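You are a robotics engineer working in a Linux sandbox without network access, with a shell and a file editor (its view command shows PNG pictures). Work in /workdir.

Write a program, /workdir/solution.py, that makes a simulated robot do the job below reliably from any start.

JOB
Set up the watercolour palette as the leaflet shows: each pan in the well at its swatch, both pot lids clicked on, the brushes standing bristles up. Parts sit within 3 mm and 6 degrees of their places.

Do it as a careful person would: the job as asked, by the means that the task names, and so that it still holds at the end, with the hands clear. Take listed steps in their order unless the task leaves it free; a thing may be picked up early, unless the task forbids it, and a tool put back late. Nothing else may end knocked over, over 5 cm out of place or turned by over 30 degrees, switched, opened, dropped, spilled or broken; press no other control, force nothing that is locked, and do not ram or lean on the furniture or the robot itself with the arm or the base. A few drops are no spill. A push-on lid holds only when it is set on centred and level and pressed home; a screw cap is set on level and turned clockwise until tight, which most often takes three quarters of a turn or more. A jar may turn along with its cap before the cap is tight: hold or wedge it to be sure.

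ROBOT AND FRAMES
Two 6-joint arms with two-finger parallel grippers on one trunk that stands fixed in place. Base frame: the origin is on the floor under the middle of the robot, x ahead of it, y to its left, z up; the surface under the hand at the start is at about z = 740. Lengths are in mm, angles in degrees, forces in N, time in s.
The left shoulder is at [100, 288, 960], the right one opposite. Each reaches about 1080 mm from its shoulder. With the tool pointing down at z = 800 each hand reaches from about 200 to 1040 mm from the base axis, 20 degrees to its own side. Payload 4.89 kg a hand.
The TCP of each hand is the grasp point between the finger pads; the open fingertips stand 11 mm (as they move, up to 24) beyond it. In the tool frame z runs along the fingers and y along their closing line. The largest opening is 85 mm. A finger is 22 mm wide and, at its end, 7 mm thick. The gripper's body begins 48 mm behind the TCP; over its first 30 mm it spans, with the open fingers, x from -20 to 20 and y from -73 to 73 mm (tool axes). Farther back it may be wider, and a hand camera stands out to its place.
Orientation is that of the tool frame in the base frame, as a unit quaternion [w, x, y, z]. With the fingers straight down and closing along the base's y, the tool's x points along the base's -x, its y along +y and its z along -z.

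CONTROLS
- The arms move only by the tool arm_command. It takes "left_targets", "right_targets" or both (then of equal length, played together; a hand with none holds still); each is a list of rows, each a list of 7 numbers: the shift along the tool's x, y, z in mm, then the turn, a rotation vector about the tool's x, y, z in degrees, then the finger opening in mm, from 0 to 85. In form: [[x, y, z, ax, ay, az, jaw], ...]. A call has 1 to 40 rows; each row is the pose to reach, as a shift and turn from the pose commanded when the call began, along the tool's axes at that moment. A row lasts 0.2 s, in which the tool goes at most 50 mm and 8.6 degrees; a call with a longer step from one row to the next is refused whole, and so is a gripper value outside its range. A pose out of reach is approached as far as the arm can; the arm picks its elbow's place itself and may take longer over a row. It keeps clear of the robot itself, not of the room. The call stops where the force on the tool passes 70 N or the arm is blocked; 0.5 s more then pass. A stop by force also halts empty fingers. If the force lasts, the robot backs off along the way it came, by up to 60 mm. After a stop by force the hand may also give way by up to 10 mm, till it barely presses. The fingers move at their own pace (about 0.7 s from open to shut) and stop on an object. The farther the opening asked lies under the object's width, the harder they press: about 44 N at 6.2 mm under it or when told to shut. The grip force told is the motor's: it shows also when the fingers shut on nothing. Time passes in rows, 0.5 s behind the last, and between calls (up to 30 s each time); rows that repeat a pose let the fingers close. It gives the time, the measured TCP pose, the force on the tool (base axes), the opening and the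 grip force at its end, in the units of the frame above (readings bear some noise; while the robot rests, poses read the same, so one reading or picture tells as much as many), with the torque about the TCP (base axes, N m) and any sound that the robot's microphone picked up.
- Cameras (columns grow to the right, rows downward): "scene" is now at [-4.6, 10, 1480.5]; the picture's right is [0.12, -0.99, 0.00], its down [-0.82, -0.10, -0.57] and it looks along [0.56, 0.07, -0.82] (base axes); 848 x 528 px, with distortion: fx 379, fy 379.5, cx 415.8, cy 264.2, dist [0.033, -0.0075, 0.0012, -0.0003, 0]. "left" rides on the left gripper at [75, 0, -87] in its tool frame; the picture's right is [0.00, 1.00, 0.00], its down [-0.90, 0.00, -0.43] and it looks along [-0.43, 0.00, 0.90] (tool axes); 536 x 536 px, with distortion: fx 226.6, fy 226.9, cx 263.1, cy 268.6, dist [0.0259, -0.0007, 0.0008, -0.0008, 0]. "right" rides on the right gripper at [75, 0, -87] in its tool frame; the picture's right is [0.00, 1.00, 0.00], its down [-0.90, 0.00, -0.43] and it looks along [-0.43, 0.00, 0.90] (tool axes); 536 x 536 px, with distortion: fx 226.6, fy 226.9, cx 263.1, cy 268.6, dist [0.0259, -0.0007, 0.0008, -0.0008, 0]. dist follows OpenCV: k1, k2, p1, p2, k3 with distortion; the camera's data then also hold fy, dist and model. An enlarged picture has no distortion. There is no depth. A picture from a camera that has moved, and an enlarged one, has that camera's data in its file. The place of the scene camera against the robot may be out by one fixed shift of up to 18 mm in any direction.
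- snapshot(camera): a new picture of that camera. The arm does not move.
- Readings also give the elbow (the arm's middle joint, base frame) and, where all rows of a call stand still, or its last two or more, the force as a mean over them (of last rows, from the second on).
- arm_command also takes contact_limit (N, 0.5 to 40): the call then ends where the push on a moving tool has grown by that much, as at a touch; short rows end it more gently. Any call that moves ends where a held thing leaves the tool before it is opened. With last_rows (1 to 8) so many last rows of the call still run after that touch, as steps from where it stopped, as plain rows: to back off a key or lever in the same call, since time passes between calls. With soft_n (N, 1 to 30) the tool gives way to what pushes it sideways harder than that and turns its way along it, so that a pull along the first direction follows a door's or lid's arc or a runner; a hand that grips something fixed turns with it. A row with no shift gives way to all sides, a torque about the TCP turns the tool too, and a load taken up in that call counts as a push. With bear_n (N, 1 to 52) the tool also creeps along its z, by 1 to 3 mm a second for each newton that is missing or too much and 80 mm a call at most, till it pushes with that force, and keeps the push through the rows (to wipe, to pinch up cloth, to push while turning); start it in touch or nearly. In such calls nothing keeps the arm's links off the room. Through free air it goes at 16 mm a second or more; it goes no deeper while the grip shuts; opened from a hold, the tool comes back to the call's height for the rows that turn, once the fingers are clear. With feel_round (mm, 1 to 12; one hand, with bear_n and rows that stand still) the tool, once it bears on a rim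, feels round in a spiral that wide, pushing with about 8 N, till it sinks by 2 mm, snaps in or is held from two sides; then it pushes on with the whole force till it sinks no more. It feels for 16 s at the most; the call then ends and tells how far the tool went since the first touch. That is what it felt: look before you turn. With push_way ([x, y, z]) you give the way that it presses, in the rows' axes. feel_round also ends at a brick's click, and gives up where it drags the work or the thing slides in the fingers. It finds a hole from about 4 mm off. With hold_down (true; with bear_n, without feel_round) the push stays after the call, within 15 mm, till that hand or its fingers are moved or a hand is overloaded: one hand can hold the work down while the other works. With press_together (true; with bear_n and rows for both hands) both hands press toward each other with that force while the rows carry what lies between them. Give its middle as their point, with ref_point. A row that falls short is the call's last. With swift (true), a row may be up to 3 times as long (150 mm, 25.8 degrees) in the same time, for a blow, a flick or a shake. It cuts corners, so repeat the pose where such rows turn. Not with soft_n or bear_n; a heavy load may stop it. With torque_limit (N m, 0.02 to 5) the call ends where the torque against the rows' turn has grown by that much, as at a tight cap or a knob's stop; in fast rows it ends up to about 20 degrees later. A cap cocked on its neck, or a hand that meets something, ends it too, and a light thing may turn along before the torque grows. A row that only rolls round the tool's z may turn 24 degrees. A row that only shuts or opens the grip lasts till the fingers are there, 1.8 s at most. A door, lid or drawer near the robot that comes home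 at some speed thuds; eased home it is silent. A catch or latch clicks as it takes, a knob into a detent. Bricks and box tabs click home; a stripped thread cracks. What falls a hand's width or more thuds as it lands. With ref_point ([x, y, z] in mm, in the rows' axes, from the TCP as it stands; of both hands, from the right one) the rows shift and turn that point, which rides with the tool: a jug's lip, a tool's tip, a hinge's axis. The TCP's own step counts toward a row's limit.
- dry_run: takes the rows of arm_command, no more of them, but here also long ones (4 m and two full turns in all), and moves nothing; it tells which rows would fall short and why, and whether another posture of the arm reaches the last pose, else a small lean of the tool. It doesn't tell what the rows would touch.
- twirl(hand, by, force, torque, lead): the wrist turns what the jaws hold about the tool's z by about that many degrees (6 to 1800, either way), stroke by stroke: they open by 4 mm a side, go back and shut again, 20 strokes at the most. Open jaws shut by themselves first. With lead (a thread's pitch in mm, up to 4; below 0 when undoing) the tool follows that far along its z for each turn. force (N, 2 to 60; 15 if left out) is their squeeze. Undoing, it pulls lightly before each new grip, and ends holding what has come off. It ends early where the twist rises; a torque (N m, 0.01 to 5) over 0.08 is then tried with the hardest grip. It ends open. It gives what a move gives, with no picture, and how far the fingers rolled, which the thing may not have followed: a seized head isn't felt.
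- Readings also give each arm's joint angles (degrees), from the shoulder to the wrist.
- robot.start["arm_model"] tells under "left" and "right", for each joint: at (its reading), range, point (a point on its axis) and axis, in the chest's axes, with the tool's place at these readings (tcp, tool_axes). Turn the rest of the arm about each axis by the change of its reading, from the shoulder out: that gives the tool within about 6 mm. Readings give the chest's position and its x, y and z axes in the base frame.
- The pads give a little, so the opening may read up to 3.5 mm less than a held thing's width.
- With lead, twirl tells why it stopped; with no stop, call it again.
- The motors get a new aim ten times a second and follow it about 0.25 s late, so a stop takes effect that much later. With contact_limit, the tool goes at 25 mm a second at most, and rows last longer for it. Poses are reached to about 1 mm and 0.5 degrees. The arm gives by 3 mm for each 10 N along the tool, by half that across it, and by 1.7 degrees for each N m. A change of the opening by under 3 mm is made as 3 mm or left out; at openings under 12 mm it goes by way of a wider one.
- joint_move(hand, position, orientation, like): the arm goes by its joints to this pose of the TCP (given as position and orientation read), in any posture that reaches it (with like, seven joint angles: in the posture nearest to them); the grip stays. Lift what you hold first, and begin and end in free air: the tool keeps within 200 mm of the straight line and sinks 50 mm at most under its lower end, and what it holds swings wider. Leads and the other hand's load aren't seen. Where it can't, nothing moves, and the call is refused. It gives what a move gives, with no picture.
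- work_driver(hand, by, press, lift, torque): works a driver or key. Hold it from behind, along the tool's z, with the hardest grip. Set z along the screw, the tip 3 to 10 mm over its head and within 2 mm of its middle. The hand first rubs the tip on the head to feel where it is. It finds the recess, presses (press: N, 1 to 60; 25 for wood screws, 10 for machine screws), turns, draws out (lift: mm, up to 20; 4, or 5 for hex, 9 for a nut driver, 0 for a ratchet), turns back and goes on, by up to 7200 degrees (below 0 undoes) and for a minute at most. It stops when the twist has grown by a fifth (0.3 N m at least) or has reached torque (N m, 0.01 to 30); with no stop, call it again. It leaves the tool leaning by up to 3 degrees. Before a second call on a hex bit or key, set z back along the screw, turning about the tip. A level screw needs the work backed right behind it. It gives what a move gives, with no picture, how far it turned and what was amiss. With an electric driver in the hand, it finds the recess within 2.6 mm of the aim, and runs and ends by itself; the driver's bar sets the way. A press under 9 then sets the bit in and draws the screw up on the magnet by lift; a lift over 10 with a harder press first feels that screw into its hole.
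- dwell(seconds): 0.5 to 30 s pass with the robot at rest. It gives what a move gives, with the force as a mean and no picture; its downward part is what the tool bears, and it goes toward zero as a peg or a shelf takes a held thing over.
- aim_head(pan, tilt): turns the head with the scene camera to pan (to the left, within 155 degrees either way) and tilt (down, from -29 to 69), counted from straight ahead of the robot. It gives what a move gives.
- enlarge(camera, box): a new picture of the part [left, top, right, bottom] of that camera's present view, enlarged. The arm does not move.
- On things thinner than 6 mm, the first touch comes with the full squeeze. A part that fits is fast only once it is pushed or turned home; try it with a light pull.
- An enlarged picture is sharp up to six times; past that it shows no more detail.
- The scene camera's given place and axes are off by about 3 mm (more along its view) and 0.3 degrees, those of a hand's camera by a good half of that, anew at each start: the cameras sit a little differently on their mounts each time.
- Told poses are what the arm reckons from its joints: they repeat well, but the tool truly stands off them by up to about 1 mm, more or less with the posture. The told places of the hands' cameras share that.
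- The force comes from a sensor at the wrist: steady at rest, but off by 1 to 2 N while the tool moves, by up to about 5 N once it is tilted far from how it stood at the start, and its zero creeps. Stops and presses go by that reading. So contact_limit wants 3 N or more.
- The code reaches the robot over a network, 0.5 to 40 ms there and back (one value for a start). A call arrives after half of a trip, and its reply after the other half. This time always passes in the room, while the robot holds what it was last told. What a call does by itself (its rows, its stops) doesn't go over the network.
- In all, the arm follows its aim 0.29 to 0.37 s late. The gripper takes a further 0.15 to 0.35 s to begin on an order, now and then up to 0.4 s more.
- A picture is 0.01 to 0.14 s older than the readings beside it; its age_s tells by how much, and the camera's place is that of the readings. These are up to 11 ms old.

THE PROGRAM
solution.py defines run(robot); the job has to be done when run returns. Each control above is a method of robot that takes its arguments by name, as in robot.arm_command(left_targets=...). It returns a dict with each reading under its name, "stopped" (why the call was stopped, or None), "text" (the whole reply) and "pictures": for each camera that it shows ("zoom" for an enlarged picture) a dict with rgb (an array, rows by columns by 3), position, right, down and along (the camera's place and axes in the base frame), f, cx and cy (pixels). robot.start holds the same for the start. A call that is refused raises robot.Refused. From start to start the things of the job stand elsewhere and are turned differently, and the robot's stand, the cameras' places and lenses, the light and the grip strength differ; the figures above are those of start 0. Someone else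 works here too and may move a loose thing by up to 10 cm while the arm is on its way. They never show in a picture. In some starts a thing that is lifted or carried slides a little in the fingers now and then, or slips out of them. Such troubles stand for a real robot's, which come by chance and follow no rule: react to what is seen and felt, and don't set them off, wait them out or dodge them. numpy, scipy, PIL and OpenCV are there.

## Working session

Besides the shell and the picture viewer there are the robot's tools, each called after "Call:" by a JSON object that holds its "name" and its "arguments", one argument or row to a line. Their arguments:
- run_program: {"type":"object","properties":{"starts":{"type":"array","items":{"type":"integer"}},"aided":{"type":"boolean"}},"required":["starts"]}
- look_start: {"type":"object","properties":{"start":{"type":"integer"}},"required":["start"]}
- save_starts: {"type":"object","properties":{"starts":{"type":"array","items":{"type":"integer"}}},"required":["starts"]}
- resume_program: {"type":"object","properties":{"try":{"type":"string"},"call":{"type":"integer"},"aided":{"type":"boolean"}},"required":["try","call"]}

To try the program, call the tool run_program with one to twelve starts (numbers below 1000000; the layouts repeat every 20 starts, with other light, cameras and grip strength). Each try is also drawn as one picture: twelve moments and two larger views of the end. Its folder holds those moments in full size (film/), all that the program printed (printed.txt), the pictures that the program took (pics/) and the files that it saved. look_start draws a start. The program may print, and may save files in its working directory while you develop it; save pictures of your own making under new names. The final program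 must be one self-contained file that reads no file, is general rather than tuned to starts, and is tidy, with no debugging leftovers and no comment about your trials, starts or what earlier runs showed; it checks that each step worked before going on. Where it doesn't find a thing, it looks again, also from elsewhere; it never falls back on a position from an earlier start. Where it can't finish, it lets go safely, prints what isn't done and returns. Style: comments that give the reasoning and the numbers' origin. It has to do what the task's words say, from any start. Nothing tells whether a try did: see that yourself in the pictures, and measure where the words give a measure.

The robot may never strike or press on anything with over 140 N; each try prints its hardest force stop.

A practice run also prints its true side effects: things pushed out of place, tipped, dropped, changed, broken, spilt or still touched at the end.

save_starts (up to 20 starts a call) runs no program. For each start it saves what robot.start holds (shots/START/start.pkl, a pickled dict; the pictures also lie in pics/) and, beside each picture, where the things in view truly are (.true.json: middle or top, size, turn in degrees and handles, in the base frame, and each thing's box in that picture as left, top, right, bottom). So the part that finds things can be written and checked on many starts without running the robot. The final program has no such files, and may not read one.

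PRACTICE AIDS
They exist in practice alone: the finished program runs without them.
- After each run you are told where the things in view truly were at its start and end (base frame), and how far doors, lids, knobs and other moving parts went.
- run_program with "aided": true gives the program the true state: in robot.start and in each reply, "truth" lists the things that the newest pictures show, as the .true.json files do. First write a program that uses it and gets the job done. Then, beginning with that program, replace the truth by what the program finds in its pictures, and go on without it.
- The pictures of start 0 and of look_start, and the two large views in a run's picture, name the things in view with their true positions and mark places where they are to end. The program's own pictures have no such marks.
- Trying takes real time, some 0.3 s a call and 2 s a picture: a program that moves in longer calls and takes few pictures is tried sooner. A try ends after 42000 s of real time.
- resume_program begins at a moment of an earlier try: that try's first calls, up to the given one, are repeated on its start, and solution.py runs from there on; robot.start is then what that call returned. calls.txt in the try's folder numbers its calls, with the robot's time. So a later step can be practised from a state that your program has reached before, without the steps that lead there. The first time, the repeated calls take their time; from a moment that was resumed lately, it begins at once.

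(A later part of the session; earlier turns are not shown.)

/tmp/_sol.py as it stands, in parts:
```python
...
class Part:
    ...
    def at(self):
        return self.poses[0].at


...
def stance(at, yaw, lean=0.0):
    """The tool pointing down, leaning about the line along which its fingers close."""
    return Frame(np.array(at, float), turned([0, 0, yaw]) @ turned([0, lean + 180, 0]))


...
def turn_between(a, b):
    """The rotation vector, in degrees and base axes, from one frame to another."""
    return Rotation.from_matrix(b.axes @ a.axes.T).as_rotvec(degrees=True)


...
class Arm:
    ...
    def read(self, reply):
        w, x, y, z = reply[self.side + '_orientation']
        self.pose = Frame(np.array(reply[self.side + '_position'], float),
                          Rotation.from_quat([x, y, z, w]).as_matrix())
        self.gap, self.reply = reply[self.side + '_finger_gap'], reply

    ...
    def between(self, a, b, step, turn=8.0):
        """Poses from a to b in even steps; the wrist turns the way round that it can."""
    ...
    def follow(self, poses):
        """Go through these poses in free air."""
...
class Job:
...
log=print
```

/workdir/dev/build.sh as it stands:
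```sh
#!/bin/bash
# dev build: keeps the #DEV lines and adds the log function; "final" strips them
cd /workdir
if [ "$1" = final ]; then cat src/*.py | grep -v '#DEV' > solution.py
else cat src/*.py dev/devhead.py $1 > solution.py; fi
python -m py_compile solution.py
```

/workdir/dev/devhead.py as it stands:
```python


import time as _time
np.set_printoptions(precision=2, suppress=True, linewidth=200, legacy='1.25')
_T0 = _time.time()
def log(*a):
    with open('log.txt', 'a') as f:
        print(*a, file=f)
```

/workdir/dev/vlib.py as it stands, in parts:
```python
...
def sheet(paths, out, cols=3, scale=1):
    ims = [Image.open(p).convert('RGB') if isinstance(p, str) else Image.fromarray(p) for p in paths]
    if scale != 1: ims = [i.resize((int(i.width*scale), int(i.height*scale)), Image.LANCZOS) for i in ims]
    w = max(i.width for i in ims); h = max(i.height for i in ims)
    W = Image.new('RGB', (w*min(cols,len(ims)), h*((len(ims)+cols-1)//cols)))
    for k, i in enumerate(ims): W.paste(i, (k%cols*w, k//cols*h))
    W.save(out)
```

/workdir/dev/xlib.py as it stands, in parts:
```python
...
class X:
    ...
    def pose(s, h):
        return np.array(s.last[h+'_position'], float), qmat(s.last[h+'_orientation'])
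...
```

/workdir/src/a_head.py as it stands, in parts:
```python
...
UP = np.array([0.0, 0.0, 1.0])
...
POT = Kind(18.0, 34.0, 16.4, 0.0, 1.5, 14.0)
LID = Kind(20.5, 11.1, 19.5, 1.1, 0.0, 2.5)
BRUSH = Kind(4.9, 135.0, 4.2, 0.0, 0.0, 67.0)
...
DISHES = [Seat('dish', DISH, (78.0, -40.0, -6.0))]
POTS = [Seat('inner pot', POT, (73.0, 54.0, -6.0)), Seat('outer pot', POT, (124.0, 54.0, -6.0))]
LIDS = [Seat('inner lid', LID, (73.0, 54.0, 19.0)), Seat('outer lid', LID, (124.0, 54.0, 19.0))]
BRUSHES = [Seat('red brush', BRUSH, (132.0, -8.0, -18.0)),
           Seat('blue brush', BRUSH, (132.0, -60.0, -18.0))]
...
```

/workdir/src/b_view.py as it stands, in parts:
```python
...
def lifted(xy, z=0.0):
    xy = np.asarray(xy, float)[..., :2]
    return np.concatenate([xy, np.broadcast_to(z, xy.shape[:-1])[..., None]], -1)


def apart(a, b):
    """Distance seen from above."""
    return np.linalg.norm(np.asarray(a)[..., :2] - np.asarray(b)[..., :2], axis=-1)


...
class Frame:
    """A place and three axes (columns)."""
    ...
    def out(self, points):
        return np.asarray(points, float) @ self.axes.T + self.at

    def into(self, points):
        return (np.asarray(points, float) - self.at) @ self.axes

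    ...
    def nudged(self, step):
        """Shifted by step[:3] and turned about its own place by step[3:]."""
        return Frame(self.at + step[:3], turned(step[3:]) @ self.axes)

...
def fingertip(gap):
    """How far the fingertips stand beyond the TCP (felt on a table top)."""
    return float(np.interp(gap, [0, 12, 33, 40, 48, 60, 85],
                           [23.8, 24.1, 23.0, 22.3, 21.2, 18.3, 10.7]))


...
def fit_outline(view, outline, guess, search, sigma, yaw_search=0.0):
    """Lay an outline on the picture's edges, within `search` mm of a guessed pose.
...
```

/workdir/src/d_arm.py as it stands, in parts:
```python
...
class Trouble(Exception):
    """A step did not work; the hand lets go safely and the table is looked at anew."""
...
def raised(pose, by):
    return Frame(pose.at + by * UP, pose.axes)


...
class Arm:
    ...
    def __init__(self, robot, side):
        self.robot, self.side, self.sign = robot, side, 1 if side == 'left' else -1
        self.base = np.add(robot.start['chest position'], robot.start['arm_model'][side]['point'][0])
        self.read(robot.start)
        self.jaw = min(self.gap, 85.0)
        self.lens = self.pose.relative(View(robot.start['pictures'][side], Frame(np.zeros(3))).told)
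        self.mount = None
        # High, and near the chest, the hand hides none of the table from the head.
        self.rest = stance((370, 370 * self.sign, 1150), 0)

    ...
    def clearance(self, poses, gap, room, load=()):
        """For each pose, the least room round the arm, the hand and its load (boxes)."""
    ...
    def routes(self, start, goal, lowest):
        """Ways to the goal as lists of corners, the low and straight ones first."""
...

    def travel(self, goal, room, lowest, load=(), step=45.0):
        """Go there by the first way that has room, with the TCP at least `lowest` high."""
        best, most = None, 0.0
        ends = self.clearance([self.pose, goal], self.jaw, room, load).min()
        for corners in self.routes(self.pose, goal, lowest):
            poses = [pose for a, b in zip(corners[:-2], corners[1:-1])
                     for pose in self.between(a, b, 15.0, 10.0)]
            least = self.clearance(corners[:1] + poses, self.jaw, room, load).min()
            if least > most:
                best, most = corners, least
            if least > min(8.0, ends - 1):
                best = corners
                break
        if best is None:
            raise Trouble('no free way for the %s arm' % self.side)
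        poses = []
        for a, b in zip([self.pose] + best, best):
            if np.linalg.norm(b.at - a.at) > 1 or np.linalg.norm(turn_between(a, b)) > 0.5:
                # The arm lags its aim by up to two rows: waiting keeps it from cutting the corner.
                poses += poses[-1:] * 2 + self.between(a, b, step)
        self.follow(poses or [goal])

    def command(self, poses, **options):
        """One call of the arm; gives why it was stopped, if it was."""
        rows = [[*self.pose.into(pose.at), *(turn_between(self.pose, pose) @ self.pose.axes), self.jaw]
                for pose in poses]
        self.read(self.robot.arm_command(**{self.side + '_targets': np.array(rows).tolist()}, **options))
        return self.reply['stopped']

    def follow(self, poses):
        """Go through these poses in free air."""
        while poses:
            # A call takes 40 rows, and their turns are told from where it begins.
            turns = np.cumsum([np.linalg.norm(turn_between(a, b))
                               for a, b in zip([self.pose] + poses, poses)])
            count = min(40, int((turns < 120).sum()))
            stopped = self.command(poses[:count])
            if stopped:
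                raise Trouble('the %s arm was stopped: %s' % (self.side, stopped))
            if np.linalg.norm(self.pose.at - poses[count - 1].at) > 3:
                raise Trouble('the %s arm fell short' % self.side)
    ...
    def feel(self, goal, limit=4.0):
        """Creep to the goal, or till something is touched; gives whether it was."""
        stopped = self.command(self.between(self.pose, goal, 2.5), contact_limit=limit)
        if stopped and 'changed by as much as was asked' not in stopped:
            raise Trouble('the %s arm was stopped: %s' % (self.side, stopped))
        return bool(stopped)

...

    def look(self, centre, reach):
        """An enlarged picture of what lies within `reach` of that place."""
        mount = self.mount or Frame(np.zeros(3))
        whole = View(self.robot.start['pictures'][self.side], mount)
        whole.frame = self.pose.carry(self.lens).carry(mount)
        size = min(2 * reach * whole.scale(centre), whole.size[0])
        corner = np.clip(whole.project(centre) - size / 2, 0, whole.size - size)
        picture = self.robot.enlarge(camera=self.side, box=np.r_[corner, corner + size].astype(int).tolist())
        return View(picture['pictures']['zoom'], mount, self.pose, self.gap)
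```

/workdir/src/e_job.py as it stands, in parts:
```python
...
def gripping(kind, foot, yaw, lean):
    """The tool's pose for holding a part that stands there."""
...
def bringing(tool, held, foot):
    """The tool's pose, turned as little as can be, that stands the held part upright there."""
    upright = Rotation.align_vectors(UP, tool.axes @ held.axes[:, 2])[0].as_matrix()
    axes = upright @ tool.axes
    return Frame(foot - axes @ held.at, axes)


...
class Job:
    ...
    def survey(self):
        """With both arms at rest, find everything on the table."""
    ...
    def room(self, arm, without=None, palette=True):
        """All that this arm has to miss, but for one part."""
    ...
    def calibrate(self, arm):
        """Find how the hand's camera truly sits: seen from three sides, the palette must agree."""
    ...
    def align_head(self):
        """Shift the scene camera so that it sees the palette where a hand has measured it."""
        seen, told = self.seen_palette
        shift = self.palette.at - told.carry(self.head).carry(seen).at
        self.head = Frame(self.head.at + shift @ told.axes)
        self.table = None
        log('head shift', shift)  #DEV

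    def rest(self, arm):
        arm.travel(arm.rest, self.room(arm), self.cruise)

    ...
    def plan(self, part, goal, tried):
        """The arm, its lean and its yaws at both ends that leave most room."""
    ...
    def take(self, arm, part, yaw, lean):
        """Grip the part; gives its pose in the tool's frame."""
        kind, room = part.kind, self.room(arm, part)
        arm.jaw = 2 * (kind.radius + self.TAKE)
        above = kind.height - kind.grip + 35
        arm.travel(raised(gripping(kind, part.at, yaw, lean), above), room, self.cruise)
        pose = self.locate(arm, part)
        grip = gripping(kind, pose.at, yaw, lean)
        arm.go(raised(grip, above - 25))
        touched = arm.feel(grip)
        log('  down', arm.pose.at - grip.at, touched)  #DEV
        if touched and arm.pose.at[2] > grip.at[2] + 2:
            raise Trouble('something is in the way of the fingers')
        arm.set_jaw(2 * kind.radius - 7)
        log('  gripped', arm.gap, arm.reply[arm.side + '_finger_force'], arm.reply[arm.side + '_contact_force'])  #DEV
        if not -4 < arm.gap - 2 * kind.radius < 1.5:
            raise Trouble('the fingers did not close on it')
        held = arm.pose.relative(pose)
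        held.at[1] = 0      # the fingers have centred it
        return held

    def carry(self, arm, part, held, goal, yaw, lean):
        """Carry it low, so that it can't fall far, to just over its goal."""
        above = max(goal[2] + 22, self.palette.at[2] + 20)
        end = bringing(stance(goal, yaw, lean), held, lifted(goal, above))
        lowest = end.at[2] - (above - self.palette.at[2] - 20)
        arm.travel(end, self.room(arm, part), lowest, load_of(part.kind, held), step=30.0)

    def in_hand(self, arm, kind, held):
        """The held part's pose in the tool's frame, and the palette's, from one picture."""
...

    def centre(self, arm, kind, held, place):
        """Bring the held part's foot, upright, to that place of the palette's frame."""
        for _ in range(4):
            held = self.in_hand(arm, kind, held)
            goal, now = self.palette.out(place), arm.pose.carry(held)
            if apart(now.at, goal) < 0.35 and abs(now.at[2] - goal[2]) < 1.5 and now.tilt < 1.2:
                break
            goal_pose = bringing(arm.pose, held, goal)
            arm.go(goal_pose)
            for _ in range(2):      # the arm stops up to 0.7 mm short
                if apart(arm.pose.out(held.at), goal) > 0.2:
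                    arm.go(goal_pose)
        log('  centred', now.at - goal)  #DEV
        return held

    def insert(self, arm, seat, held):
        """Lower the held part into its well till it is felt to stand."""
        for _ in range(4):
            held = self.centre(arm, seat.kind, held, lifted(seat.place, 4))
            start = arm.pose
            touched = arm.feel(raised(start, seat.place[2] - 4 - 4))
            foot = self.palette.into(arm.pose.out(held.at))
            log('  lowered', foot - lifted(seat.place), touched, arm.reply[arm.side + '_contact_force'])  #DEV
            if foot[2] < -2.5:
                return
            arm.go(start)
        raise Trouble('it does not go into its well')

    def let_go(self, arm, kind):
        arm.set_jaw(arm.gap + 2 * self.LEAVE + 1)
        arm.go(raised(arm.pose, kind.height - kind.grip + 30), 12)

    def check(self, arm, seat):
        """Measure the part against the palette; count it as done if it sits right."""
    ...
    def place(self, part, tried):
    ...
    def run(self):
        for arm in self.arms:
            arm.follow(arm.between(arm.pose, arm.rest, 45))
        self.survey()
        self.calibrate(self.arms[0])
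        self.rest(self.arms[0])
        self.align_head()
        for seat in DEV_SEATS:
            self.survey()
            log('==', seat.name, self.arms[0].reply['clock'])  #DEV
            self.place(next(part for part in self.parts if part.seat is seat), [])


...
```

```bash
cd /workdir && cat runs/008_start0/log.txt | cut -c1-220; ls runs/008_start0/pics | grep png | tr '\n' ' '
```

```text
survey palette [605.37 129.16 760.83] -84.93 1.0 leaflet [726.93 215.51 740.  ] 0.9 block [ 439.04 -126.5   767.  ] 0.72
filled [] cost [0.18 0.15 0.14 0.15 0.14 0.19 0.1  0.12 0.14 0.17 0.16 0.1  0.11 0.16 0.18 0.13 0.18]
brush cost [0.68 0.48 0.8  0.21 1.   1.   0.3  1.  ]
  palette [593.62 127.14 760.81] [ -84.71    0.07    1.   1072.  ]
  palette [591.79 125.39 761.21] [ -84.72    0.18    0.98 1086.  ]
  palette [592.67 123.23 761.02] [ -84.7     0.23    1.   1073.  ]
calibrated left [ -1.1    2.17   0.03  -0.07   0.11   0.09 -11.18  -4.26   0.19] 1.14
head shift [-11.18  -4.26   1.17]
survey palette [594.15 124.93 761.95] -84.93 1.0 leaflet [716.85 208.9  740.  ] 0.97 block [ 428.52 -130.91  766.99] 0.8
filled [] cost [0.18 0.16 0.15 0.13 0.15 0.19 0.08 0.12 0.16 0.21 0.15 0.12 0.11 0.15 0.15 0.12 0.16]
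brush cost [0.68 0.5  0.8  0.2  1.   0.99 0.32 1.  ]
== white pan 18.1
plan left [0. 3. 3.] free [38.1 49.5] from [380. 333. 740.] to [641.13 251.58 756.  ]
  located [379.13 333.24 740.12] off [-0.87  0.24  0.12] [  0.1    0.99 162.  ]
  down [ 0.27  0.26 -0.02] False
  gripped 32.6 38.0 [-0.4, -0.2, 0.5]
  held [ 0.53 -0.54 28.38] moved [-0.18 -0.54  0.1 ] [  0.04   0.92 143.  ]
  palette [594.05 125.08 762.03] [-84.75   0.07   0.99 230.  ]
  held [ 0.19 -0.74 28.23] moved [ 0.35 -0.19  0.15] [  0.09   0.9  141.  ]
  palette [594.31 125.03 761.85] [-84.76   0.08   0.99 204.  ]
  held [ 0.46 -0.33 28.23] moved [-0.29  0.4   0.  ] [  0.12   0.9  139.  ]
  palette [594.11 125.29 762.13] [-84.75   0.06   0.99 201.  ]
  held [ 0.39 -0.63 28.29] moved [ 0.09 -0.3  -0.06] [  0.48   0.91 141.  ]
  palette [594.25 125.06 761.99] [-84.76   0.06   0.98 204.  ]
  centred [-0.63  0.78  0.61]
  lowered [ 0.01 -0.37 -4.2 ] True [-0.6, -0.1, 1.2]
  palette [594.17 125.16 762.05] [-84.74   0.02   0.99 221.  ]
  check [ 0.02 -0.37 -4.3 ] [  0.08   0.95 128.  ]
survey palette [593.95 124.86 762.07] -84.92 1.0 leaflet [716.78 208.84 740.  ] 0.96 block [ 428.58 -130.86  766.99] 0.83
filled [0.02] cost [0.16 0.18 0.14 0.15 0.19 0.07 0.12 0.16 0.19 0.15 0.12 0.11 0.15 0.15 0.12 0.16]
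brush cost [0.68 0.5  0.8  0.2  1.   0.99 0.32 1.  ]
== silver pan 51.2
plan left [  0. -31. -62.] free [31.8 16.9] from [442. 198. 740.] to [645.17 203.71 756.  ]
  located [431.73 198.   739.64] off [-10.27  -0.    -0.36] [  0.69   0.08 162.  ]
000_left.png 000_right.png 000_scene.png 003_scene.png 004_scene.png 005_zoom.png 006_zoom.png 007_zoom.png 008_zoom.png 009_zoom.png 012_zoom.png 014_zoom.png 017_zoom.png 019_scene.png 020_scene.png 021_zoom.png 022_zoom.png 023_zoom.png 024_zoom.png 025_zoom.png 028_zoom.png 034_zoom.png 039_zoom.png 043_zoom.png 048_zoom.png 056_zoom.png 059_scene.png 060_zoom.png 061_zoom.png 062_zoom.png 063_zoom.png 064_zoom.png 067_zoom.png 
```

```bash
cd /workdir && cat > dev/x2.py <<'E'
def run(robot):
    job = Job(robot); arm = job.arms[0]
    rng = np.random.default_rng(0)
    def state():
        return np.r_[arm.pose.at - home.at, turn_between(home, arm.pose)]
    home = stance((620, 200, 900), 20)
    arm.follow(arm.between(arm.pose, home, 45))
    log('arrive', state())
    for k in range(3):
        arm.read(robot.dwell(seconds=0.5)); log('   dwell', state())
    total = np.zeros(3)
    def raw(*ds, **kw):
        nonlocal total
        rows = [[*(np.array(d) @ home.axes), 0, 0, 0, 85] for d in ds]
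        total = total + ds[-1]
        arm.read(robot.arm_command(left_targets=np.array(rows).tolist(), **kw)); a = state()[:3] - total
        arm.read(robot.dwell(seconds=0.5)); b = state()[:3] - total
        arm.read(robot.dwell(seconds=1.0))
        log('cmd', np.array(ds[-1]), 'err end', a, 'dwell', b, 'dwell', state()[:3] - total, state()[3:])
    for d in [(0.3,0,0)]*5 + [(-0.3,0,0)]*5 + [(0,0.3,0)]*4 + [(0,-0.3,0)]*4 + [(1,0,0),(-1,0,0),(0,2,0),(0,-2,0)]:
        raw(np.array(d, float))
    for k in range(6):
        raw(np.array((0,0,12.)) + np.r_[rng.normal(size=2), 0])
        raw(*[np.array((0,0,-12.))*s for s in (.25,.5,.75,1)], contact_limit=4)
E
dev/build.sh dev/x2.py
```

```text
(no output)
```

Call:
{"name": "run_program", "arguments": {
  "starts": [0]
}}

```text
start 0: the program ran to its end; ended at 123 s after 106 calls; force stops 0; side effects: none; picture: runs/009_start0/film.png
truly, at the start (base frame, mm): wooden palette middle [594.0, 126.0, 751.0], turned -85.0 degrees; deep white pan middle [379.0, 334.0, 746.0], turned 24.0 degrees; deep silver pan middle [440.0, 198.0, 746.0], turned -91.0 degrees; deep gold pan middle [442.0, 349.0, 746.0], turned -179.0 degrees; deep copper pan middle [641.0, 349.0, 746.0], turned -64.0 degrees; deep bronze pan middle [455.0, 118.0, 746.0], turned -148.0 degrees; deep red pan middle [405.0, 473.0, 746.0], turned 173.0 degrees; deep pink pan middle [444.0, 292.0, 746.0], turned -66.0 degrees; deep purple pan middle [563.0, 369.0, 746.0], turned 27.0 degrees; deep blue pan middle [371.0, 114.0, 746.0], turned -92.0 degrees; deep teal pan middle [495.0, 354.0, 746.0], turned -78.0 degrees; deep green pan middle [437.0, 415.0, 746.0], turned 167.0 degrees; deep black pan middle [561.0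, 461.0, 746.0], turned -6.0 degrees; steel water pot middle [667.0, -95.0, 757.0], turned -68.0 degrees; steel water pot middle [447.0, -9.0, 757.0], turned -67.0 degrees; mixing dish middle [371.0, 235.0, 748.0], turned 149.0 degrees
truly, at the end (base frame, mm): wooden palette middle [594.0, 126.0, 751.0], turned -85.0 degrees; deep white pan middle [379.0, 334.0, 746.0], turned 24.0 degrees; deep silver pan middle [440.0, 198.0, 746.0], turned -91.0 degrees; deep gold pan middle [442.0, 349.0, 746.0], turned -179.0 degrees; deep copper pan middle [641.0, 349.0, 746.0], turned -64.0 degrees; deep bronze pan middle [455.0, 118.0, 746.0], turned -148.0 degrees; deep red pan middle [405.0, 473.0, 746.0], turned 173.0 degrees; deep pink pan middle [444.0, 292.0, 746.0], turned -66.0 degrees; deep purple pan middle [563.0, 369.0, 746.0], turned 27.0 degrees; deep blue pan middle [371.0, 114.0, 746.0], turned -92.0 degrees; deep teal pan middle [495.0, 354.0, 746.0], turned -78.0 degrees; deep green pan middle [437.0, 415.0, 746.0], turned 167.0 degrees; deep black pan middle [561.0, 461.0, 746.0], turned -6.0 degrees; steel water pot middle [667.0, -95.0, 757.0], turned -68.0 degrees; steel water pot middle [447.0, -9.0, 757.0], turned -67.0 degrees; mixing dish middle [371.0, 235.0, 748.0], turned 149.0 degrees
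```

```bash
cd /workdir && cat runs/009_start0/log.txt | cut -c1-220
```

```text
arrive [-0.2  -0.8   0.3   0.02 -0.11 -0.19]
   dwell [-0.1  -0.6   0.2  -0.19 -0.27 -0.19]
   dwell [-0.1  -0.6   0.2  -0.19 -0.27 -0.19]
   dwell [-0.1  -0.6   0.2  -0.19 -0.27 -0.19]
cmd [0.3 0.  0. ] err end [-0.4 -0.6  0.2] dwell [-0.4 -0.6  0.2] dwell [-0.4 -0.6  0.2] [-0.19 -0.27 -0.19]
cmd [0.3 0.  0. ] err end [ 0.3 -0.1  0.1] dwell [ 0.3 -0.2  0.2] dwell [ 0.3 -0.2  0.2] [-0.07 -0.25 -0.3 ]
cmd [0.3 0.  0. ] err end [-0.  -0.2  0.1] dwell [-0.  -0.2  0.1] dwell [-0.  -0.2  0.2] [-0.07 -0.25 -0.3 ]
cmd [0.3 0.  0. ] err end [-0.3 -0.2  0.1] dwell [-0.3 -0.2  0.1] dwell [-0.3 -0.2  0.2] [-0.07 -0.25 -0.3 ]
cmd [0.3 0.  0. ] err end [ 0.2 -0.2  0.1] dwell [ 0.2 -0.2  0.1] dwell [ 0.2 -0.2  0.1] [-0.07 -0.25 -0.3 ]
cmd [-0.3  0.   0. ] err end [-0.1 -0.2 -0.1] dwell [-0.2 -0.1 -0.1] dwell [-0.2 -0.1 -0.1] [-0.07 -0.25 -0.3 ]
cmd [-0.3  0.   0. ] err end [ 0.1 -0.1 -0.1] dwell [ 0.1 -0.1 -0.1] dwell [ 0.1 -0.1 -0.1] [-0.07 -0.25 -0.3 ]
cmd [-0.3  0.   0. ] err end [ 0.4 -0.1 -0.1] dwell [ 0.4 -0.1 -0.1] dwell [ 0.4 -0.1 -0.1] [-0.07 -0.25 -0.3 ]
cmd [-0.3  0.   0. ] err end [-0.5 -0.4  0. ] dwell [-0.6 -0.4  0. ] dwell [-0.6 -0.4  0.1] [-0.07 -0.25 -0.3 ]
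cmd [-0.3  0.   0. ] err end [-0.3 -0.4  0. ] dwell [-0.3 -0.4  0.1] dwell [-0.2 -0.4  0. ] [-0.07 -0.25 -0.3 ]
cmd [0.  0.3 0. ] err end [-0.3 -0.7  0. ] dwell [-0.3 -0.7  0. ] dwell [-0.3 -0.7  0. ] [-0.07 -0.25 -0.3 ]
cmd [0.  0.3 0. ] err end [-0.4  0.1  0.3] dwell [-0.4 -0.   0.2] dwell [-0.4 -0.   0.2] [-0.07 -0.25 -0.3 ]
cmd [0.  0.3 0. ] err end [-0.4 -0.3  0.2] dwell [-0.4 -0.3  0.2] dwell [-0.4 -0.3  0.3] [-0.07 -0.25 -0.3 ]
cmd [0.  0.3 0. ] err end [-0.4 -0.6  0.2] dwell [-0.4 -0.6  0.3] dwell [-0.4 -0.6  0.2] [-0.07 -0.25 -0.3 ]
cmd [ 0.  -0.3  0. ] err end [-0.4 -0.3  0.3] dwell [-0.4 -0.3  0.3] dwell [-0.4 -0.3  0.2] [-0.07 -0.25 -0.3 ]
cmd [ 0.  -0.3  0. ] err end [-0.4 -0.   0.3] dwell [-0.4 -0.   0.2] dwell [-0.4 -0.   0.3] [-0.07 -0.25 -0.3 ]
cmd [ 0.  -0.3  0. ] err end [-0.4  0.3  0.2] dwell [-0.4  0.3  0.2] dwell [-0.4  0.3  0.2] [-0.07 -0.25 -0.3 ]
cmd [ 0.  -0.3  0. ] err end [ 0.  -0.3  0.3] dwell [ 0.  -0.3  0.3] dwell [ 0.  -0.3  0.3] [-0.07 -0.25 -0.3 ]
cmd [1. 0. 0.] err end [0.  0.  0.2] dwell [0.  0.  0.2] dwell [0.  0.  0.2] [-0.07 -0.25 -0.3 ]
cmd [-1.  0.  0.] err end [ 0.1 -0.3  0.3] dwell [ 0.1 -0.3  0.3] dwell [ 0.1 -0.3  0.3] [-0.07 -0.25 -0.3 ]
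cmd [0. 2. 0.] err end [-0.2 -0.2  0.3] dwell [-0.2 -0.3  0.3] dwell [-0.2 -0.3  0.3] [-0.07 -0.25 -0.3 ]
cmd [ 0. -2.  0.] err end [ 0.  -0.1  0.2] dwell [0.  0.  0.3] dwell [0.  0.  0.3] [-0.07 -0.25 -0.3 ]
cmd [ 0.13 -0.13 12.  ] err end [-0.23  0.23  0.5 ] dwell [-0.23  0.23  0.4 ] dwell [-0.23  0.23  0.4 ] [-0.07 -0.25 -0.3 ]
cmd [  0.   0. -12.] err end [-0.13  0.23  0.  ] dwell [-0.23  0.23  0.2 ] dwell [-0.23  0.23  0.1 ] [-0.07 -0.25 -0.3 ]
cmd [ 0.64  0.1  12.  ] err end [0.03 0.23 0.7 ] dwell [-0.17  0.13  0.7 ] dwell [-0.17  0.13  0.6 ] [-0.07 -0.25 -0.3 ]
cmd [  0.   0. -12.] err end [0.03 0.23 0.5 ] dwell [-0.07  0.23  0.6 ] dwell [-0.07  0.23  0.6 ] [-0.07 -0.25 -0.3 ]
cmd [-0.54  0.36 12.  ] err end [-0.73 -0.33 -0.1 ] dwell [-0.63 -0.33 -0.2 ] dwell [-0.63 -0.33 -0.2 ] [-0.07 -0.25 -0.3 ]
cmd [  0.   0. -12.] err end [-0.23 -0.23  0.4 ] dwell [-0.33 -0.23  0.7 ] dwell [-0.33 -0.23  0.6 ] [-0.07 -0.25 -0.3 ]
cmd [ 1.3   0.95 12.  ] err end [-0.83  0.02  0.4 ] dwell [-0.83  0.02  0.3 ] dwell [-0.83  0.02  0.3 ] [-0.07 -0.25 -0.3 ]
cmd [  0.   0. -12.] err end [0.17 0.22 0.5 ] dwell [0.17 0.22 0.7 ] dwell [0.17 0.22 0.7 ] [-0.07 -0.25 -0.3 ]
cmd [-0.7  -1.27 12.  ] err end [-0.53  0.18  0.5 ] dwell [-0.53  0.28  0.3 ] dwell [-0.53  0.28  0.3 ] [-0.07 -0.25 -0.3 ]
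cmd [  0.   0. -12.] err end [-0.13  0.28  0.1 ] dwell [-0.23  0.38  0.2 ] dwell [-0.23  0.38  0.2 ] [-0.07 -0.25 -0.3 ]
cmd [-0.62  0.04 12.  ] err end [-0.91  0.24  0.2 ] dwell [-0.81  0.34  0.  ] dwell [-0.81  0.34  0.  ] [-0.07 -0.25 -0.3 ]
cmd [  0.   0. -12.] err end [-0.61  0.14  0.1 ] dwell [-0.71  0.14  0.2 ] dwell [-0.71  0.14  0.2 ] [-0.07 -0.25 -0.3 ]
```

```bash
cd /workdir && python - <<'E'
p='/workdir/src/a_head.py'
s=open(p).read()
s=s.replace("-6.0)","-4.5)")
open(p,'w').write(s)
p='/workdir/src/d_arm.py'
s=open(p).read()
s=s.replace('''        self.jaw = min(self.gap, 85.0)
''','''        self.aim, self.jaw = self.pose, min(self.gap, 85.0)
''')
i=s.index("    def travel(")
j=s.index("    def look(")
s=s[:i]+'''    def travel(self, goal, room, lowest, load=(), step=45.0):
        """Go there by the first way that has room, with the TCP at least `lowest` high."""
        best, most = None, 0.0
        ends = self.clearance([self.aim, goal], self.jaw, room, load).min()
        for corners in self.routes(self.aim, goal, lowest):
            poses = [pose for a, b in zip(corners[:-2], corners[1:-1])
                     for pose in self.between(a, b, 15.0, 10.0)]
            least = self.clearance(corners[:1] + poses, self.jaw, room, load).min()
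            if least > most:
                best, most = corners, least
            if least > min(8.0, ends - 1):
                best = corners
                break
        if best is None:
            raise Trouble('no free way for the %s arm' % self.side)
        log('  route', len(best), 'z', round(best[0].at[2]), round(best[-2].at[2]), 'least', round(least, 1), 'ends', round(ends, 1))  #DEV
        poses = []
        for a, b in zip([self.aim] + best, best):
            if np.linalg.norm(b.at - a.at) > 1 or np.linalg.norm(turn_between(a, b)) > 0.5:
                # The arm lags its aim by up to two rows: waiting keeps it from cutting the corner.
                poses += poses[-1:] * 2 + self.between(a, b, step)
        self.follow(poses + [goal])

    def command(self, poses, **options):
        """One call of the arm; gives why it was stopped, if it was."""
        start = self.aim
        rows = [[*start.into(pose.at), *(turn_between(start, pose) @ start.axes), self.jaw]
                for pose in poses]
        self.read(self.robot.arm_command(**{self.side + '_targets': np.array(rows).tolist()}, **options))
        # The joints stick and slip, so the tool lands up to 0.5 mm off its aim, anew each time.
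        # Taking over just a quarter of that miss stops any drift without chasing the scatter.
        miss = np.r_[self.pose.at - poses[-1].at, turn_between(poses[-1], self.pose)]
        self.aim = poses[-1].nudged(miss / 4) if np.abs(miss).max() < 2 else self.pose
        return self.reply['stopped']

    def follow(self, poses):
        """Go through these poses in free air."""
        while poses:
            # A call takes 40 rows, and their turns are told from where it begins.
            turns = np.cumsum([np.linalg.norm(turn_between(a, b))
                               for a, b in zip([self.aim] + poses, poses)])
            count = min(40, int((turns < 120).sum()))
            stopped = self.command(poses[:count])
            if stopped:
                raise Trouble('the %s arm was stopped: %s' % (self.side, stopped))
            if np.linalg.norm(self.pose.at - poses[count - 1].at) > 3:
                raise Trouble('the %s arm fell short' % self.side)
            poses = poses[count:]

    def go(self, goal, step=25.0):
        self.follow(self.between(self.aim, goal, step) + [goal])

    def lower(self, by, limit=4.0):
        """Creep down by that much, or till something is touched; gives whether it was."""
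        start = self.aim
        stopped = self.command(self.between(start, raised(start, -by), max(2.5, by / 39)),
                               contact_limit=limit)
        if stopped and 'changed by as much as was asked' not in stopped:
            raise Trouble('the %s arm was stopped: %s' % (self.side, stopped))
        if stopped:     # the aim stays on its line, as far along as the tool got
            self.aim = raised(start, self.pose.at[2] - start.at[2])
        return bool(stopped)

    def set_jaw(self, jaw):
        self.jaw, aim = float(np.clip(jaw, 0, 85)), self.aim
        self.command([aim] * 3)
        self.aim = aim      # a load on the fingers bends the arm, but leaves its aim

'''+s[j:]
open(p,'w').write(s)

p='/workdir/src/e_job.py'
s=open(p).read()
s=s.replace("touched = arm.feel(grip)","touched = arm.lower(above - 25)")
i=s.index("    def centre(self"); j=s.index("    def let_go")
s=s[:i]+'''    def insert(self, arm, seat, held):
        """Lower the held part into its well till it is felt to stand."""
        for _ in range(4):
            hover = arm.aim
            held = self.in_hand(arm, seat.kind, held)
            arm.go(bringing(arm.aim, held, self.palette.out(lifted(seat.place, 4))))
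            touched = arm.lower(4 - seat.place[2] + 4, 5)
            foot = self.palette.into(arm.pose.out(held.at))
            log('  lowered', foot - lifted(seat.place), touched, arm.reply[arm.side + '_contact_force'])  #DEV
            if foot[2] < -2.5:
                return
            arm.go(raised(arm.aim, hover.at[2] - arm.aim.at[2]))
        raise Trouble('it does not go into its well')

'''+s[j:]
s=s.replace("arm.go(raised(arm.pose, kind.height - kind.grip + 30), 12)","arm.go(raised(arm.aim, kind.height - kind.grip + 30), 12)")
s=s.replace("arm.follow(arm.between(arm.pose, arm.rest, 45))","arm.go(arm.rest, 45)")
open(p,'w').write(s)
E
cat > dev/x3.py <<'E'
def rep(arm, tag):
    r = arm.reply
    log(tag, arm.pose.at, 'F', r[arm.side+'_contact_force'], r.get(arm.side+'_mean force'), 'gap', arm.gap, {k: v for k, v in r.items() if 'sound' in k or k == 'stopped'})
def run(robot):
    job = Job(robot)
    for arm in job.arms: arm.go(arm.rest, 45)
    job.survey(); job.calibrate(job.arms[0]); job.rest(job.arms[0]); job.align_head()
    for seat in DISHES + POTS:
        for attempt in range(3):
            job.survey(); log('==', seat.name)
            try:
                job.place(next(part for part in job.parts if part.seat is seat), []); break
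            except Trouble as e:
                log('trouble', e)
                for arm in job.arms: job.rest(arm)
    for seat, pot in zip(LIDS, POTS):
        job.survey(); log('==', seat.name)
        part = next(part for part in job.parts if part.seat is seat)
        arm, lean, take, leave = job.plan(part, job.palette.out(seat.place), [])
        held = job.take(arm, part, take, lean)
        job.carry(arm, part, held, job.palette.out(seat.place), leave, lean)
        held = job.in_hand(arm, LID, held)
        rim = job.done[pot].at + (0, 0, POT.height)
        arm.go(bringing(arm.aim, held, job.palette.out(rim + (0, 0, 4))))
        def depth(tag): rep(arm, tag); log('     foot over rim', job.palette.into(arm.pose.out(held.at)) - rim)
        arm.lower(16, 4); depth('touch')
        for force in (10, 20, 30, 40, 50):
            arm.command([arm.aim] * 8, bear_n=force); depth('press %d' % force)
            if 'click' in arm.reply['text']: log(arm.reply['text']); break
        job.parts.remove(part)
        job.let_go(arm, LID)
        try: job.check(arm, seat)
        except Trouble as e: log(e)
        job.rest(arm)
    job.survey(); seat = BRUSHES[0]
    part = next(part for part in job.parts if part.seat is seat)
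    arm, lean, take, leave = job.plan(part, job.palette.out(seat.place), [])
    arm.jaw = 30
    grip = gripping(BRUSH, part.at, take, lean)
    arm.travel(raised(grip, 90), job.room(arm, part), job.cruise)
    v = arm.look(part.at + 60 * UP, 75)
    b = fit_outline(v, block_outline, job.block, 8, (9, 9, 0.3, 0.1, 0.1, 3), 2); log('block', b.pose.at, b.support)
    foot = min([lifted(b.pose.out((x, 0, 0)), 743) for x in (-28, 28)], key=lambda p: apart(p, part.at))
    grip = gripping(BRUSH, foot, take, lean)
    arm.go(raised(grip, 90)); arm.lower(90); rep(arm, 'down')
    arm.look(arm.pose.at + (0, 0, -15), 85)
    arm.set_jaw(2); rep(arm, 'gripped')
    arm.look(arm.pose.at + (0, 0, -15), 85)
    arm.go(raised(arm.aim, 50), 8); rep(arm, 'lifted')
    arm.look(arm.pose.at + (0, 0, -15), 85)
    arm.look(arm.pose.at + (0, 0, -80), 40)
    arm.go(stance((480, 0, 900), 90)); arm.look(arm.pose.at + (0, 0, -15), 85); arm.look(arm.pose.at + (0, 0, -80), 40)
    other = job.arms[0] if arm is job.arms[1] else job.arms[1]
    other.go(stance((480, 200 * other.sign, 900), -90 * other.sign, -40), 45)
    other.look(arm.pose.at + (0, 0, -25), 85); other.look(arm.pose.at + (0, 0, -70), 35)
    import pickle; pickle.dump([(a.side, a.mount and (a.mount.at, a.mount.axes), a.pose.at, a.pose.axes) for a in job.arms], open('m.pkl', 'wb'))
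E
dev/build.sh dev/x3.py
```

```text
(no output)
```

Call:
{"name": "run_program", "arguments": {
  "starts": [2]
}}

```text
start 2: the program crashed; ended at 149 s after 102 calls; force stops 0; side effects: none; picture: runs/010_start2/film.png
truly, at the start (base frame, mm): wooden palette middle [664.0, 122.0, 751.0], turned -87.0 degrees; deep white pan middle [518.0, 378.0, 746.0], turned -155.0 degrees; deep silver pan middle [493.0, 182.0, 746.0], turned -134.0 degrees; deep gold pan middle [420.0, 365.0, 746.0], turned -52.0 degrees; deep copper pan middle [805.0, 330.0, 746.0], turned -95.0 degrees; deep bronze pan middle [420.0, 19.0, 746.0], turned -24.0 degrees; deep red pan middle [628.0, 447.0, 746.0], turned -82.0 degrees; deep pink pan middle [457.0, 266.0, 746.0], turned -38.0 degrees; deep purple pan middle [612.0, 328.0, 746.0], turned -167.0 degrees; deep blue pan middle [478.0, 118.0, 746.0], turned 155.0 degrees; deep teal pan middle [526.0, 275.0, 746.0], turned 47.0 degrees; deep green pan middle [471.0, 474.0, 746.0], turned 28.0 degrees; deep black pan middle [843.0, 395.0, 746.0], turned -3.0 degrees; steel water pot middle [649.0, -73.0, 757.0], turned -84.0 degrees; steel water pot middle [558.0, -117.0, 757.0], turned -24.0 degrees; mixing dish middle [469.0, -138.0, 748.0], turned -84.0 degrees
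truly, at the end (base frame, mm): wooden palette middle [664.0, 122.0, 751.0], turned -87.0 degrees; deep white pan middle [518.0, 378.0, 746.0], turned -155.0 degrees; deep silver pan middle [493.0, 182.0, 746.0], turned -134.0 degrees; deep gold pan middle [420.0, 365.0, 746.0], turned -52.0 degrees; deep copper pan middle [805.0, 330.0, 746.0], turned -95.0 degrees; deep bronze pan middle [420.0, 19.0, 746.0], turned -24.0 degrees; deep red pan middle [628.0, 447.0, 746.0], turned -82.0 degrees; deep pink pan middle [457.0, 266.0, 746.0], turned -38.0 degrees; deep purple pan middle [612.0, 328.0, 746.0], turned -167.0 degrees; deep blue pan middle [478.0, 118.0, 746.0], turned 155.0 degrees; deep teal pan middle [526.0, 275.0, 746.0], turned 47.0 degrees; deep green pan middle [471.0, 474.0, 746.0], turned 28.0 degrees; deep black pan middle [843.0, 395.0, 746.0], turned -3.0 degrees; steel water pot middle [724.0, 1.0, 774.0], turned -81.0 degrees; steel water pot middle [722.0, 52.0, 774.0], turned -16.0 degrees; mixing dish middle [628.0, 42.0, 765.0], turned -86.0 degrees
Traceback (most recent call last):
  File "solution.py", line 1265, in run
    job.let_go(arm, LID)
    ~~~~~~~~~~^^^^^^^^^^
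  File "solution.py", line 1182, in let_go
    arm.go(raised(arm.aim, kind.height - kind.grip + 30), 12)
    ~~~~~~^^^^^^^^^^^^^^^^^^^^^^^^^^^^^^^^^^^^^^^^^^^^^^^^^^^
  File "solution.py", line 894, in go
    self.follow(self.between(self.aim, goal, step) + [goal])
    ~~~~~~~~~~~^^^^^^^^^^^^^^^^^^^^^^^^^^^^^^^^^^^^^^^^^^^^^
  File "solution.py", line 890, in follow
    raise Trouble('the %s arm fell short' % self.side)
<run_path>.Trouble: the right arm fell short
```

```bash
cd /workdir && grep -v -e '^survey' -e '^brush cost' runs/010_start2/log.txt | cut -c1-250
```

```text
filled [] cost [0.2  0.19 0.21 0.13 0.16 0.19 0.09 0.14 0.16 0.21 0.14 0.14 0.14 0.11 0.16 0.11 0.13]
  route 3 z 1150 930 least 51.8 ends 51.8
  palette [666.3  121.64 758.42] [ -87.26    0.21    0.99 1108.  ]
  route 3 z 930 930 least 144.7 ends 144.7
  palette [666.43 123.28 758.57] [ -87.23    0.26    0.99 1054.  ]
  route 3 z 930 930 least 144.7 ends 144.7
  palette [665.3  123.81 758.73] [ -87.24    0.26    1.   1079.  ]
calibrated left [ -1.29  -0.36  -3.69  -0.15   0.13   0.11   4.41 -12.13  -0.2 ] 1.85
  route 3 z 930 1150 least 51.8 ends 51.8
head shift [  4.41 -12.13   1.41]
filled [] cost [0.18 0.15 0.13 0.15 0.14 0.15 0.09 0.11 0.13 0.15 0.13 0.11 0.1  0.11 0.12 0.1  0.13]
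== dish
plan right [ 0. 25. 23.] free [18.3 57. ] from [ 472.45 -137.26  740.  ] to [629.31  42.43 757.5 ]
  route 3 z 1150 930 least 113.8 ends 113.8
  palette [665.09 122.35 763.23] [ -87.39    0.16    1.   1072.  ]
  route 3 z 930 930 least 129.1 ends 129.1
  palette [664.44 122.9  762.82] [ -87.39    0.13    1.   1075.  ]
  route 3 z 930 930 least 129.1 ends 129.1
  palette [663.56 122.8  762.73] [ -87.41    0.04    1.   1058.  ]
calibrated right [-0.45 -0.92  0.67 -0.07 -0.08 -0.03 -1.06 -0.27 -0.34] 0.91
  route 3 z 930 930 least 129.1 ends 18.6
  located [ 469.52 -137.7   740.03] off [-2.93 -0.44  0.03] [  0.08   0.96 160.  ]
  down [ 0.28 -0.2   0.82] False
  gripped 43.9 22.6 [0.6, -0.2, 0.2]
  route 4 z 856 856 least 9.6 ends 21.4
  held [ 0.27 -0.38 28.63] moved [ 0.11 -0.37  0.03] [  0.3   0.9 146. ]
  palette [664.52 122.03 761.95] [-87.4    0.08   0.99 257.  ]
  lowered [ 0.44  0.31 -4.4 ] True [0.1, 0.3, 0.9]
  palette [664.32 122.38 761.85] [-87.4    0.06   1.   283.  ]
  check [ 0.4   0.38 -4.64] [  0.1    0.95 128.  ]
  route 3 z 930 1150 least 114.1 ends 62.3
filled [0.04] cost [0.18 0.15 0.13 0.14 0.14 0.15 0.09 0.11 0.13 0.15 0.15 0.13 0.12 0.13 0.1  0.14]
== inner pot
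plan right [ 0. 12. 20.] free [29.2 41.2] from [ 558.95 -117.43  740.  ] to [722.79  52.31 757.5 ]
  route 3 z 1150 930 least 113.6 ends 29.2
  located [ 557.98 -116.59  740.  ] off [-0.97  0.84 -0.  ] [  0.04   0.91 162.  ]
  down [-0.18 -0.01  0.1 ] False
  gripped 35.6 21.8 [-0.1, 0.1, 0.2]
  route 3 z 819 819 least 19.9 ends 28.9
  held [-0.02 -0.06 36.36] moved [-0.17 -0.13  0.24] [  0.43   0.97 140.  ]
  palette [664.27 122.39 762.52] [-87.39   0.01   0.99 198.  ]
  lowered [-0.49 -0.16 -4.87] True [0.4, -0.2, 0.8]
  palette [664.4  122.29 761.95] [-87.36   0.02   0.99 223.  ]
  check [-0.27 -0.37 -4.64] [  0.08   0.98 128.  ]
  route 3 z 930 1150 least 77.6 ends 71.4
filled [0.04, 0.12] cost [0.18 0.15 0.14 0.13 0.15 0.15 0.08 0.11 0.13 0.15 0.16 0.13 0.12 0.11 0.13]
== outer pot
plan right [ 0. 73. 77.] free [22.6 20.7] from [650.14 -71.84 740.  ] to [725.32   1.26 757.5 ]
  route 3 z 1150 930 least 113.7 ends 84.8
  located [648.76 -72.65 739.93] off [-1.39 -0.81 -0.07] [  0.07   0.94 162.  ]
  down [-0.06 -0.35 -0.13] False
  gripped 36.0 23.3 [0.1, -0.9, 1.3]
  route 3 z 819 819 least 13.1 ends 13.1
  held [-0.31 -0.2  36.38] moved [ 0.18 -0.09  0.29] [  0.14   0.97 147.  ]
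  palette [664.51 122.32 762.56] [-87.42   0.16   1.    84.  ]
  lowered [-0.14  0.37 -4.86] True [-0.4, -0.1, 1.2]
  palette [664.41 122.31 762.15] [-87.39   0.2    0.99 140.  ]
  check [-0.13  0.4  -4.68] [  0.12   0.98 128.  ]
  route 3 z 930 1150 least 94.1 ends 51.5
filled [0.04, 0.12, 0.12] cost [0.18 0.15 0.13 0.15 0.15 0.15 0.08 0.1  0.13 0.15 0.15 0.13 0.11 0.14]
== inner lid
plan right [ 0. 18. 44.] free [24.4  5.2] from [ 730.89 -146.18  740.  ] to [722.7   52.15 781.  ]
  route 3 z 1150 930 least 105.2 ends 46.0
  located [ 730.77 -146.63  739.57] off [-0.12 -0.46 -0.43] [ 0.09  0.85 97.  ]
  down [ 0.13 -0.37 -0.73] False
  gripped 40.7 21.4 [0.2, -0.3, 0.7]
  route 3 z 826 827 least 42.7 ends 19.1
  held [-0.21  0.04 24.68] moved [ 0.1   0.15 -0.64] [ 0.54  0.79 76.  ]
  palette [664.37 122.59 762.  ] [-87.39   0.03   0.94 160.  ]
touch [721.5  52.1 808.8] F [0.4, -0.4, 1.0] None gap 40.7 {'stopped': "stopped in row 7 (right hand): the force on the tool changed by as much as was asked; the commanded pose now lies on the row's line, as far along as the tool got"}
     foot over rim [-0.01  0.3  -7.28]
press 10 [721.8  52.5 808.4] F [-1.1, -0.7, 9.8] [-1.21, -0.86, 9.0] gap 40.7 {'stopped': None}
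     foot over rim [-0.41  0.66 -7.68]
press 20 [721.8  52.7 798.7] F [0.7, 0.0, 12.0] [0.06, -0.17, 13.53] gap 40.3 {'stopped': None}
     foot over rim [ -0.64   0.77 -17.38]
press 30 [721.9  52.8 784.7] F [-5.1, -1.6, 30.1] [-2.35, -0.87, 20.65] gap 39.6 {'stopped': None}
     foot over rim [ -0.75   1.03 -31.37]
press 40 [721.9  52.8 784.7] F [-7.2, -2.7, 39.9] [-6.99, -2.86, 38.61] gap 39.6 {'stopped': None}
     foot over rim [ -0.75   1.03 -31.37]
press 50 [722.   52.8 784.6] F [-9.4, -4.2, 49.6] [-9.26, -4.24, 48.55] gap 39.6 {'stopped': None}
     foot over rim [ -0.73   1.08 -31.47]
```

```bash
cd /workdir && python - <<'E'
p='/workdir/dev/x3.py'
s=open(p).read()
i=s.index("        for force in (10, 20"); j=s.index("        try: job.check(arm, seat)")
s=s[:i]+'''        job.parts.remove(part)
        job.let_go(arm, LID)
        try: job.check(arm, seat)
        except Trouble as e: log(e)
        arm.set_jaw(0)
        top = job.palette.out(job.done[seat].at + (0, 0, LID.height))
        arm.go(Frame(top + 5 * UP - arm.aim.axes @ (0, 0, fingertip(0)), arm.aim.axes))
        def depth(tag): rep(arm, tag); log('     tips over rim', job.palette.into(arm.pose.out((0, 0, fingertip(0)))) - rim)
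        arm.lower(10); depth('touch')
        for force in (10, 20, 30, 40, 50):
            arm.command([arm.aim] * 8, bear_n=force); depth('press %d' % force)
            if 'click' in arm.reply['text']: log(arm.reply['text']); break
        arm.read(robot.dwell(seconds=0.5)); depth('after')
        arm.command([raised(arm.aim, 10), raised(arm.aim, 20), raised(arm.aim, 20)]); depth('up')
        arm.aim = arm.pose
        arm.jaw = 50; arm.go(raised(arm.aim, 20))
'''+s[j:]
open(p,'w').write(s)
E
dev/build.sh dev/x3.py
```

```text
(no output)
```

Call:
{"name": "run_program", "arguments": {
  "starts": [2]
}}

```text
start 2: the program crashed; ended at 138 s after 102 calls; force stops 0; side effects: none; picture: runs/011_start2/film.png
truly, at the start (base frame, mm): wooden palette middle [664.0, 122.0, 751.0], turned -87.0 degrees; deep white pan middle [518.0, 378.0, 746.0], turned -155.0 degrees; deep silver pan middle [493.0, 182.0, 746.0], turned -134.0 degrees; deep gold pan middle [420.0, 365.0, 746.0], turned -52.0 degrees; deep copper pan middle [805.0, 330.0, 746.0], turned -95.0 degrees; deep bronze pan middle [420.0, 19.0, 746.0], turned -24.0 degrees; deep red pan middle [628.0, 447.0, 746.0], turned -82.0 degrees; deep pink pan middle [457.0, 266.0, 746.0], turned -38.0 degrees; deep purple pan middle [612.0, 328.0, 746.0], turned -167.0 degrees; deep blue pan middle [478.0, 118.0, 746.0], turned 155.0 degrees; deep teal pan middle [526.0, 275.0, 746.0], turned 47.0 degrees; deep green pan middle [471.0, 474.0, 746.0], turned 28.0 degrees; deep black pan middle [843.0, 395.0, 746.0], turned -3.0 degrees; steel water pot middle [649.0, -73.0, 757.0], turned -84.0 degrees; steel water pot middle [558.0, -117.0, 757.0], turned -24.0 degrees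; mixing dish middle [469.0, -138.0, 748.0], turned -84.0 degrees
truly, at the end (base frame, mm): wooden palette middle [664.0, 122.0, 751.0], turned -87.0 degrees; deep white pan middle [518.0, 378.0, 746.0], turned -155.0 degrees; deep silver pan middle [493.0, 182.0, 746.0], turned -134.0 degrees; deep gold pan middle [420.0, 365.0, 746.0], turned -52.0 degrees; deep copper pan middle [805.0, 330.0, 746.0], turned -95.0 degrees; deep bronze pan middle [420.0, 19.0, 746.0], turned -24.0 degrees; deep red pan middle [628.0, 447.0, 746.0], turned -82.0 degrees; deep pink pan middle [457.0, 266.0, 746.0], turned -38.0 degrees; deep purple pan middle [612.0, 328.0, 746.0], turned -167.0 degrees; deep blue pan middle [478.0, 118.0, 746.0], turned 155.0 degrees; deep teal pan middle [526.0, 275.0, 746.0], turned 47.0 degrees; deep green pan middle [471.0, 474.0, 746.0], turned 28.0 degrees; deep black pan middle [843.0, 395.0, 746.0], turned -3.0 degrees; steel water pot middle [725.0, 1.0, 774.0], turned -82.0 degrees; steel water pot middle [722.0, 51.0, 774.0], turned -17.0 degrees; mixing dish middle [628.0, 42.0, 765.0], turned -87.0 degrees
Traceback (most recent call last):
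  File "solution.py", line 1254, in run
    held = job.take(arm, part, take, lean)
  File "solution.py", line 1132, in take
    pose = self.locate(arm, part)
  File "solution.py", line 1123, in locate
    raise Trouble('it is no longer where it was seen')
<run_path>.Trouble: it is no longer where it was seen
```

```bash
cd /workdir; sed -n '/== inner lid/,$p' runs/011_start2/log.txt | grep -v -e '^survey' -e '^brush cost' -e '^filled' -e route | cut -c1-700; ls runs/011_start2/pics | grep png | tail -12 | tr '\n' ' '
```

```text
== inner lid
plan right [ 0. 18. 44.] free [24.4  5. ] from [ 730.89 -146.18  740.  ] to [722.72  52.01 781.  ]
  located [ 723.66 -132.45  751.29] off [-7.23 13.73 11.29] [ 0.24  0.1  92.  ]
094_zoom.png 095_zoom.png 098_zoom.png 104_zoom.png 110_zoom.png 112_scene.png 113_zoom.png 114_zoom.png 115_zoom.png 116_zoom.png 117_zoom.png 119_zoom.png 
```

```bash
cd /workdir && python -c "
import sys; sys.path.insert(0,'dev')
from vlib import *
sheet(['runs/011_start2/pics/113_zoom.png','runs/011_start2/pics/119_zoom.png', sorted(__import__('glob').glob('runs/011_start2/film/*'))[-1]],'v/a.png',cols=3,scale=0.6)"; ls runs/011_start2/film
```

```text
00_0s.png
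01_5s.png
02_18s.png
03_24s.png
04_37s.png
05_55s.png
06_68s.png
07_83s.png
08_96s.png
09_103s.png
10_125s.png
11_138s.png
```

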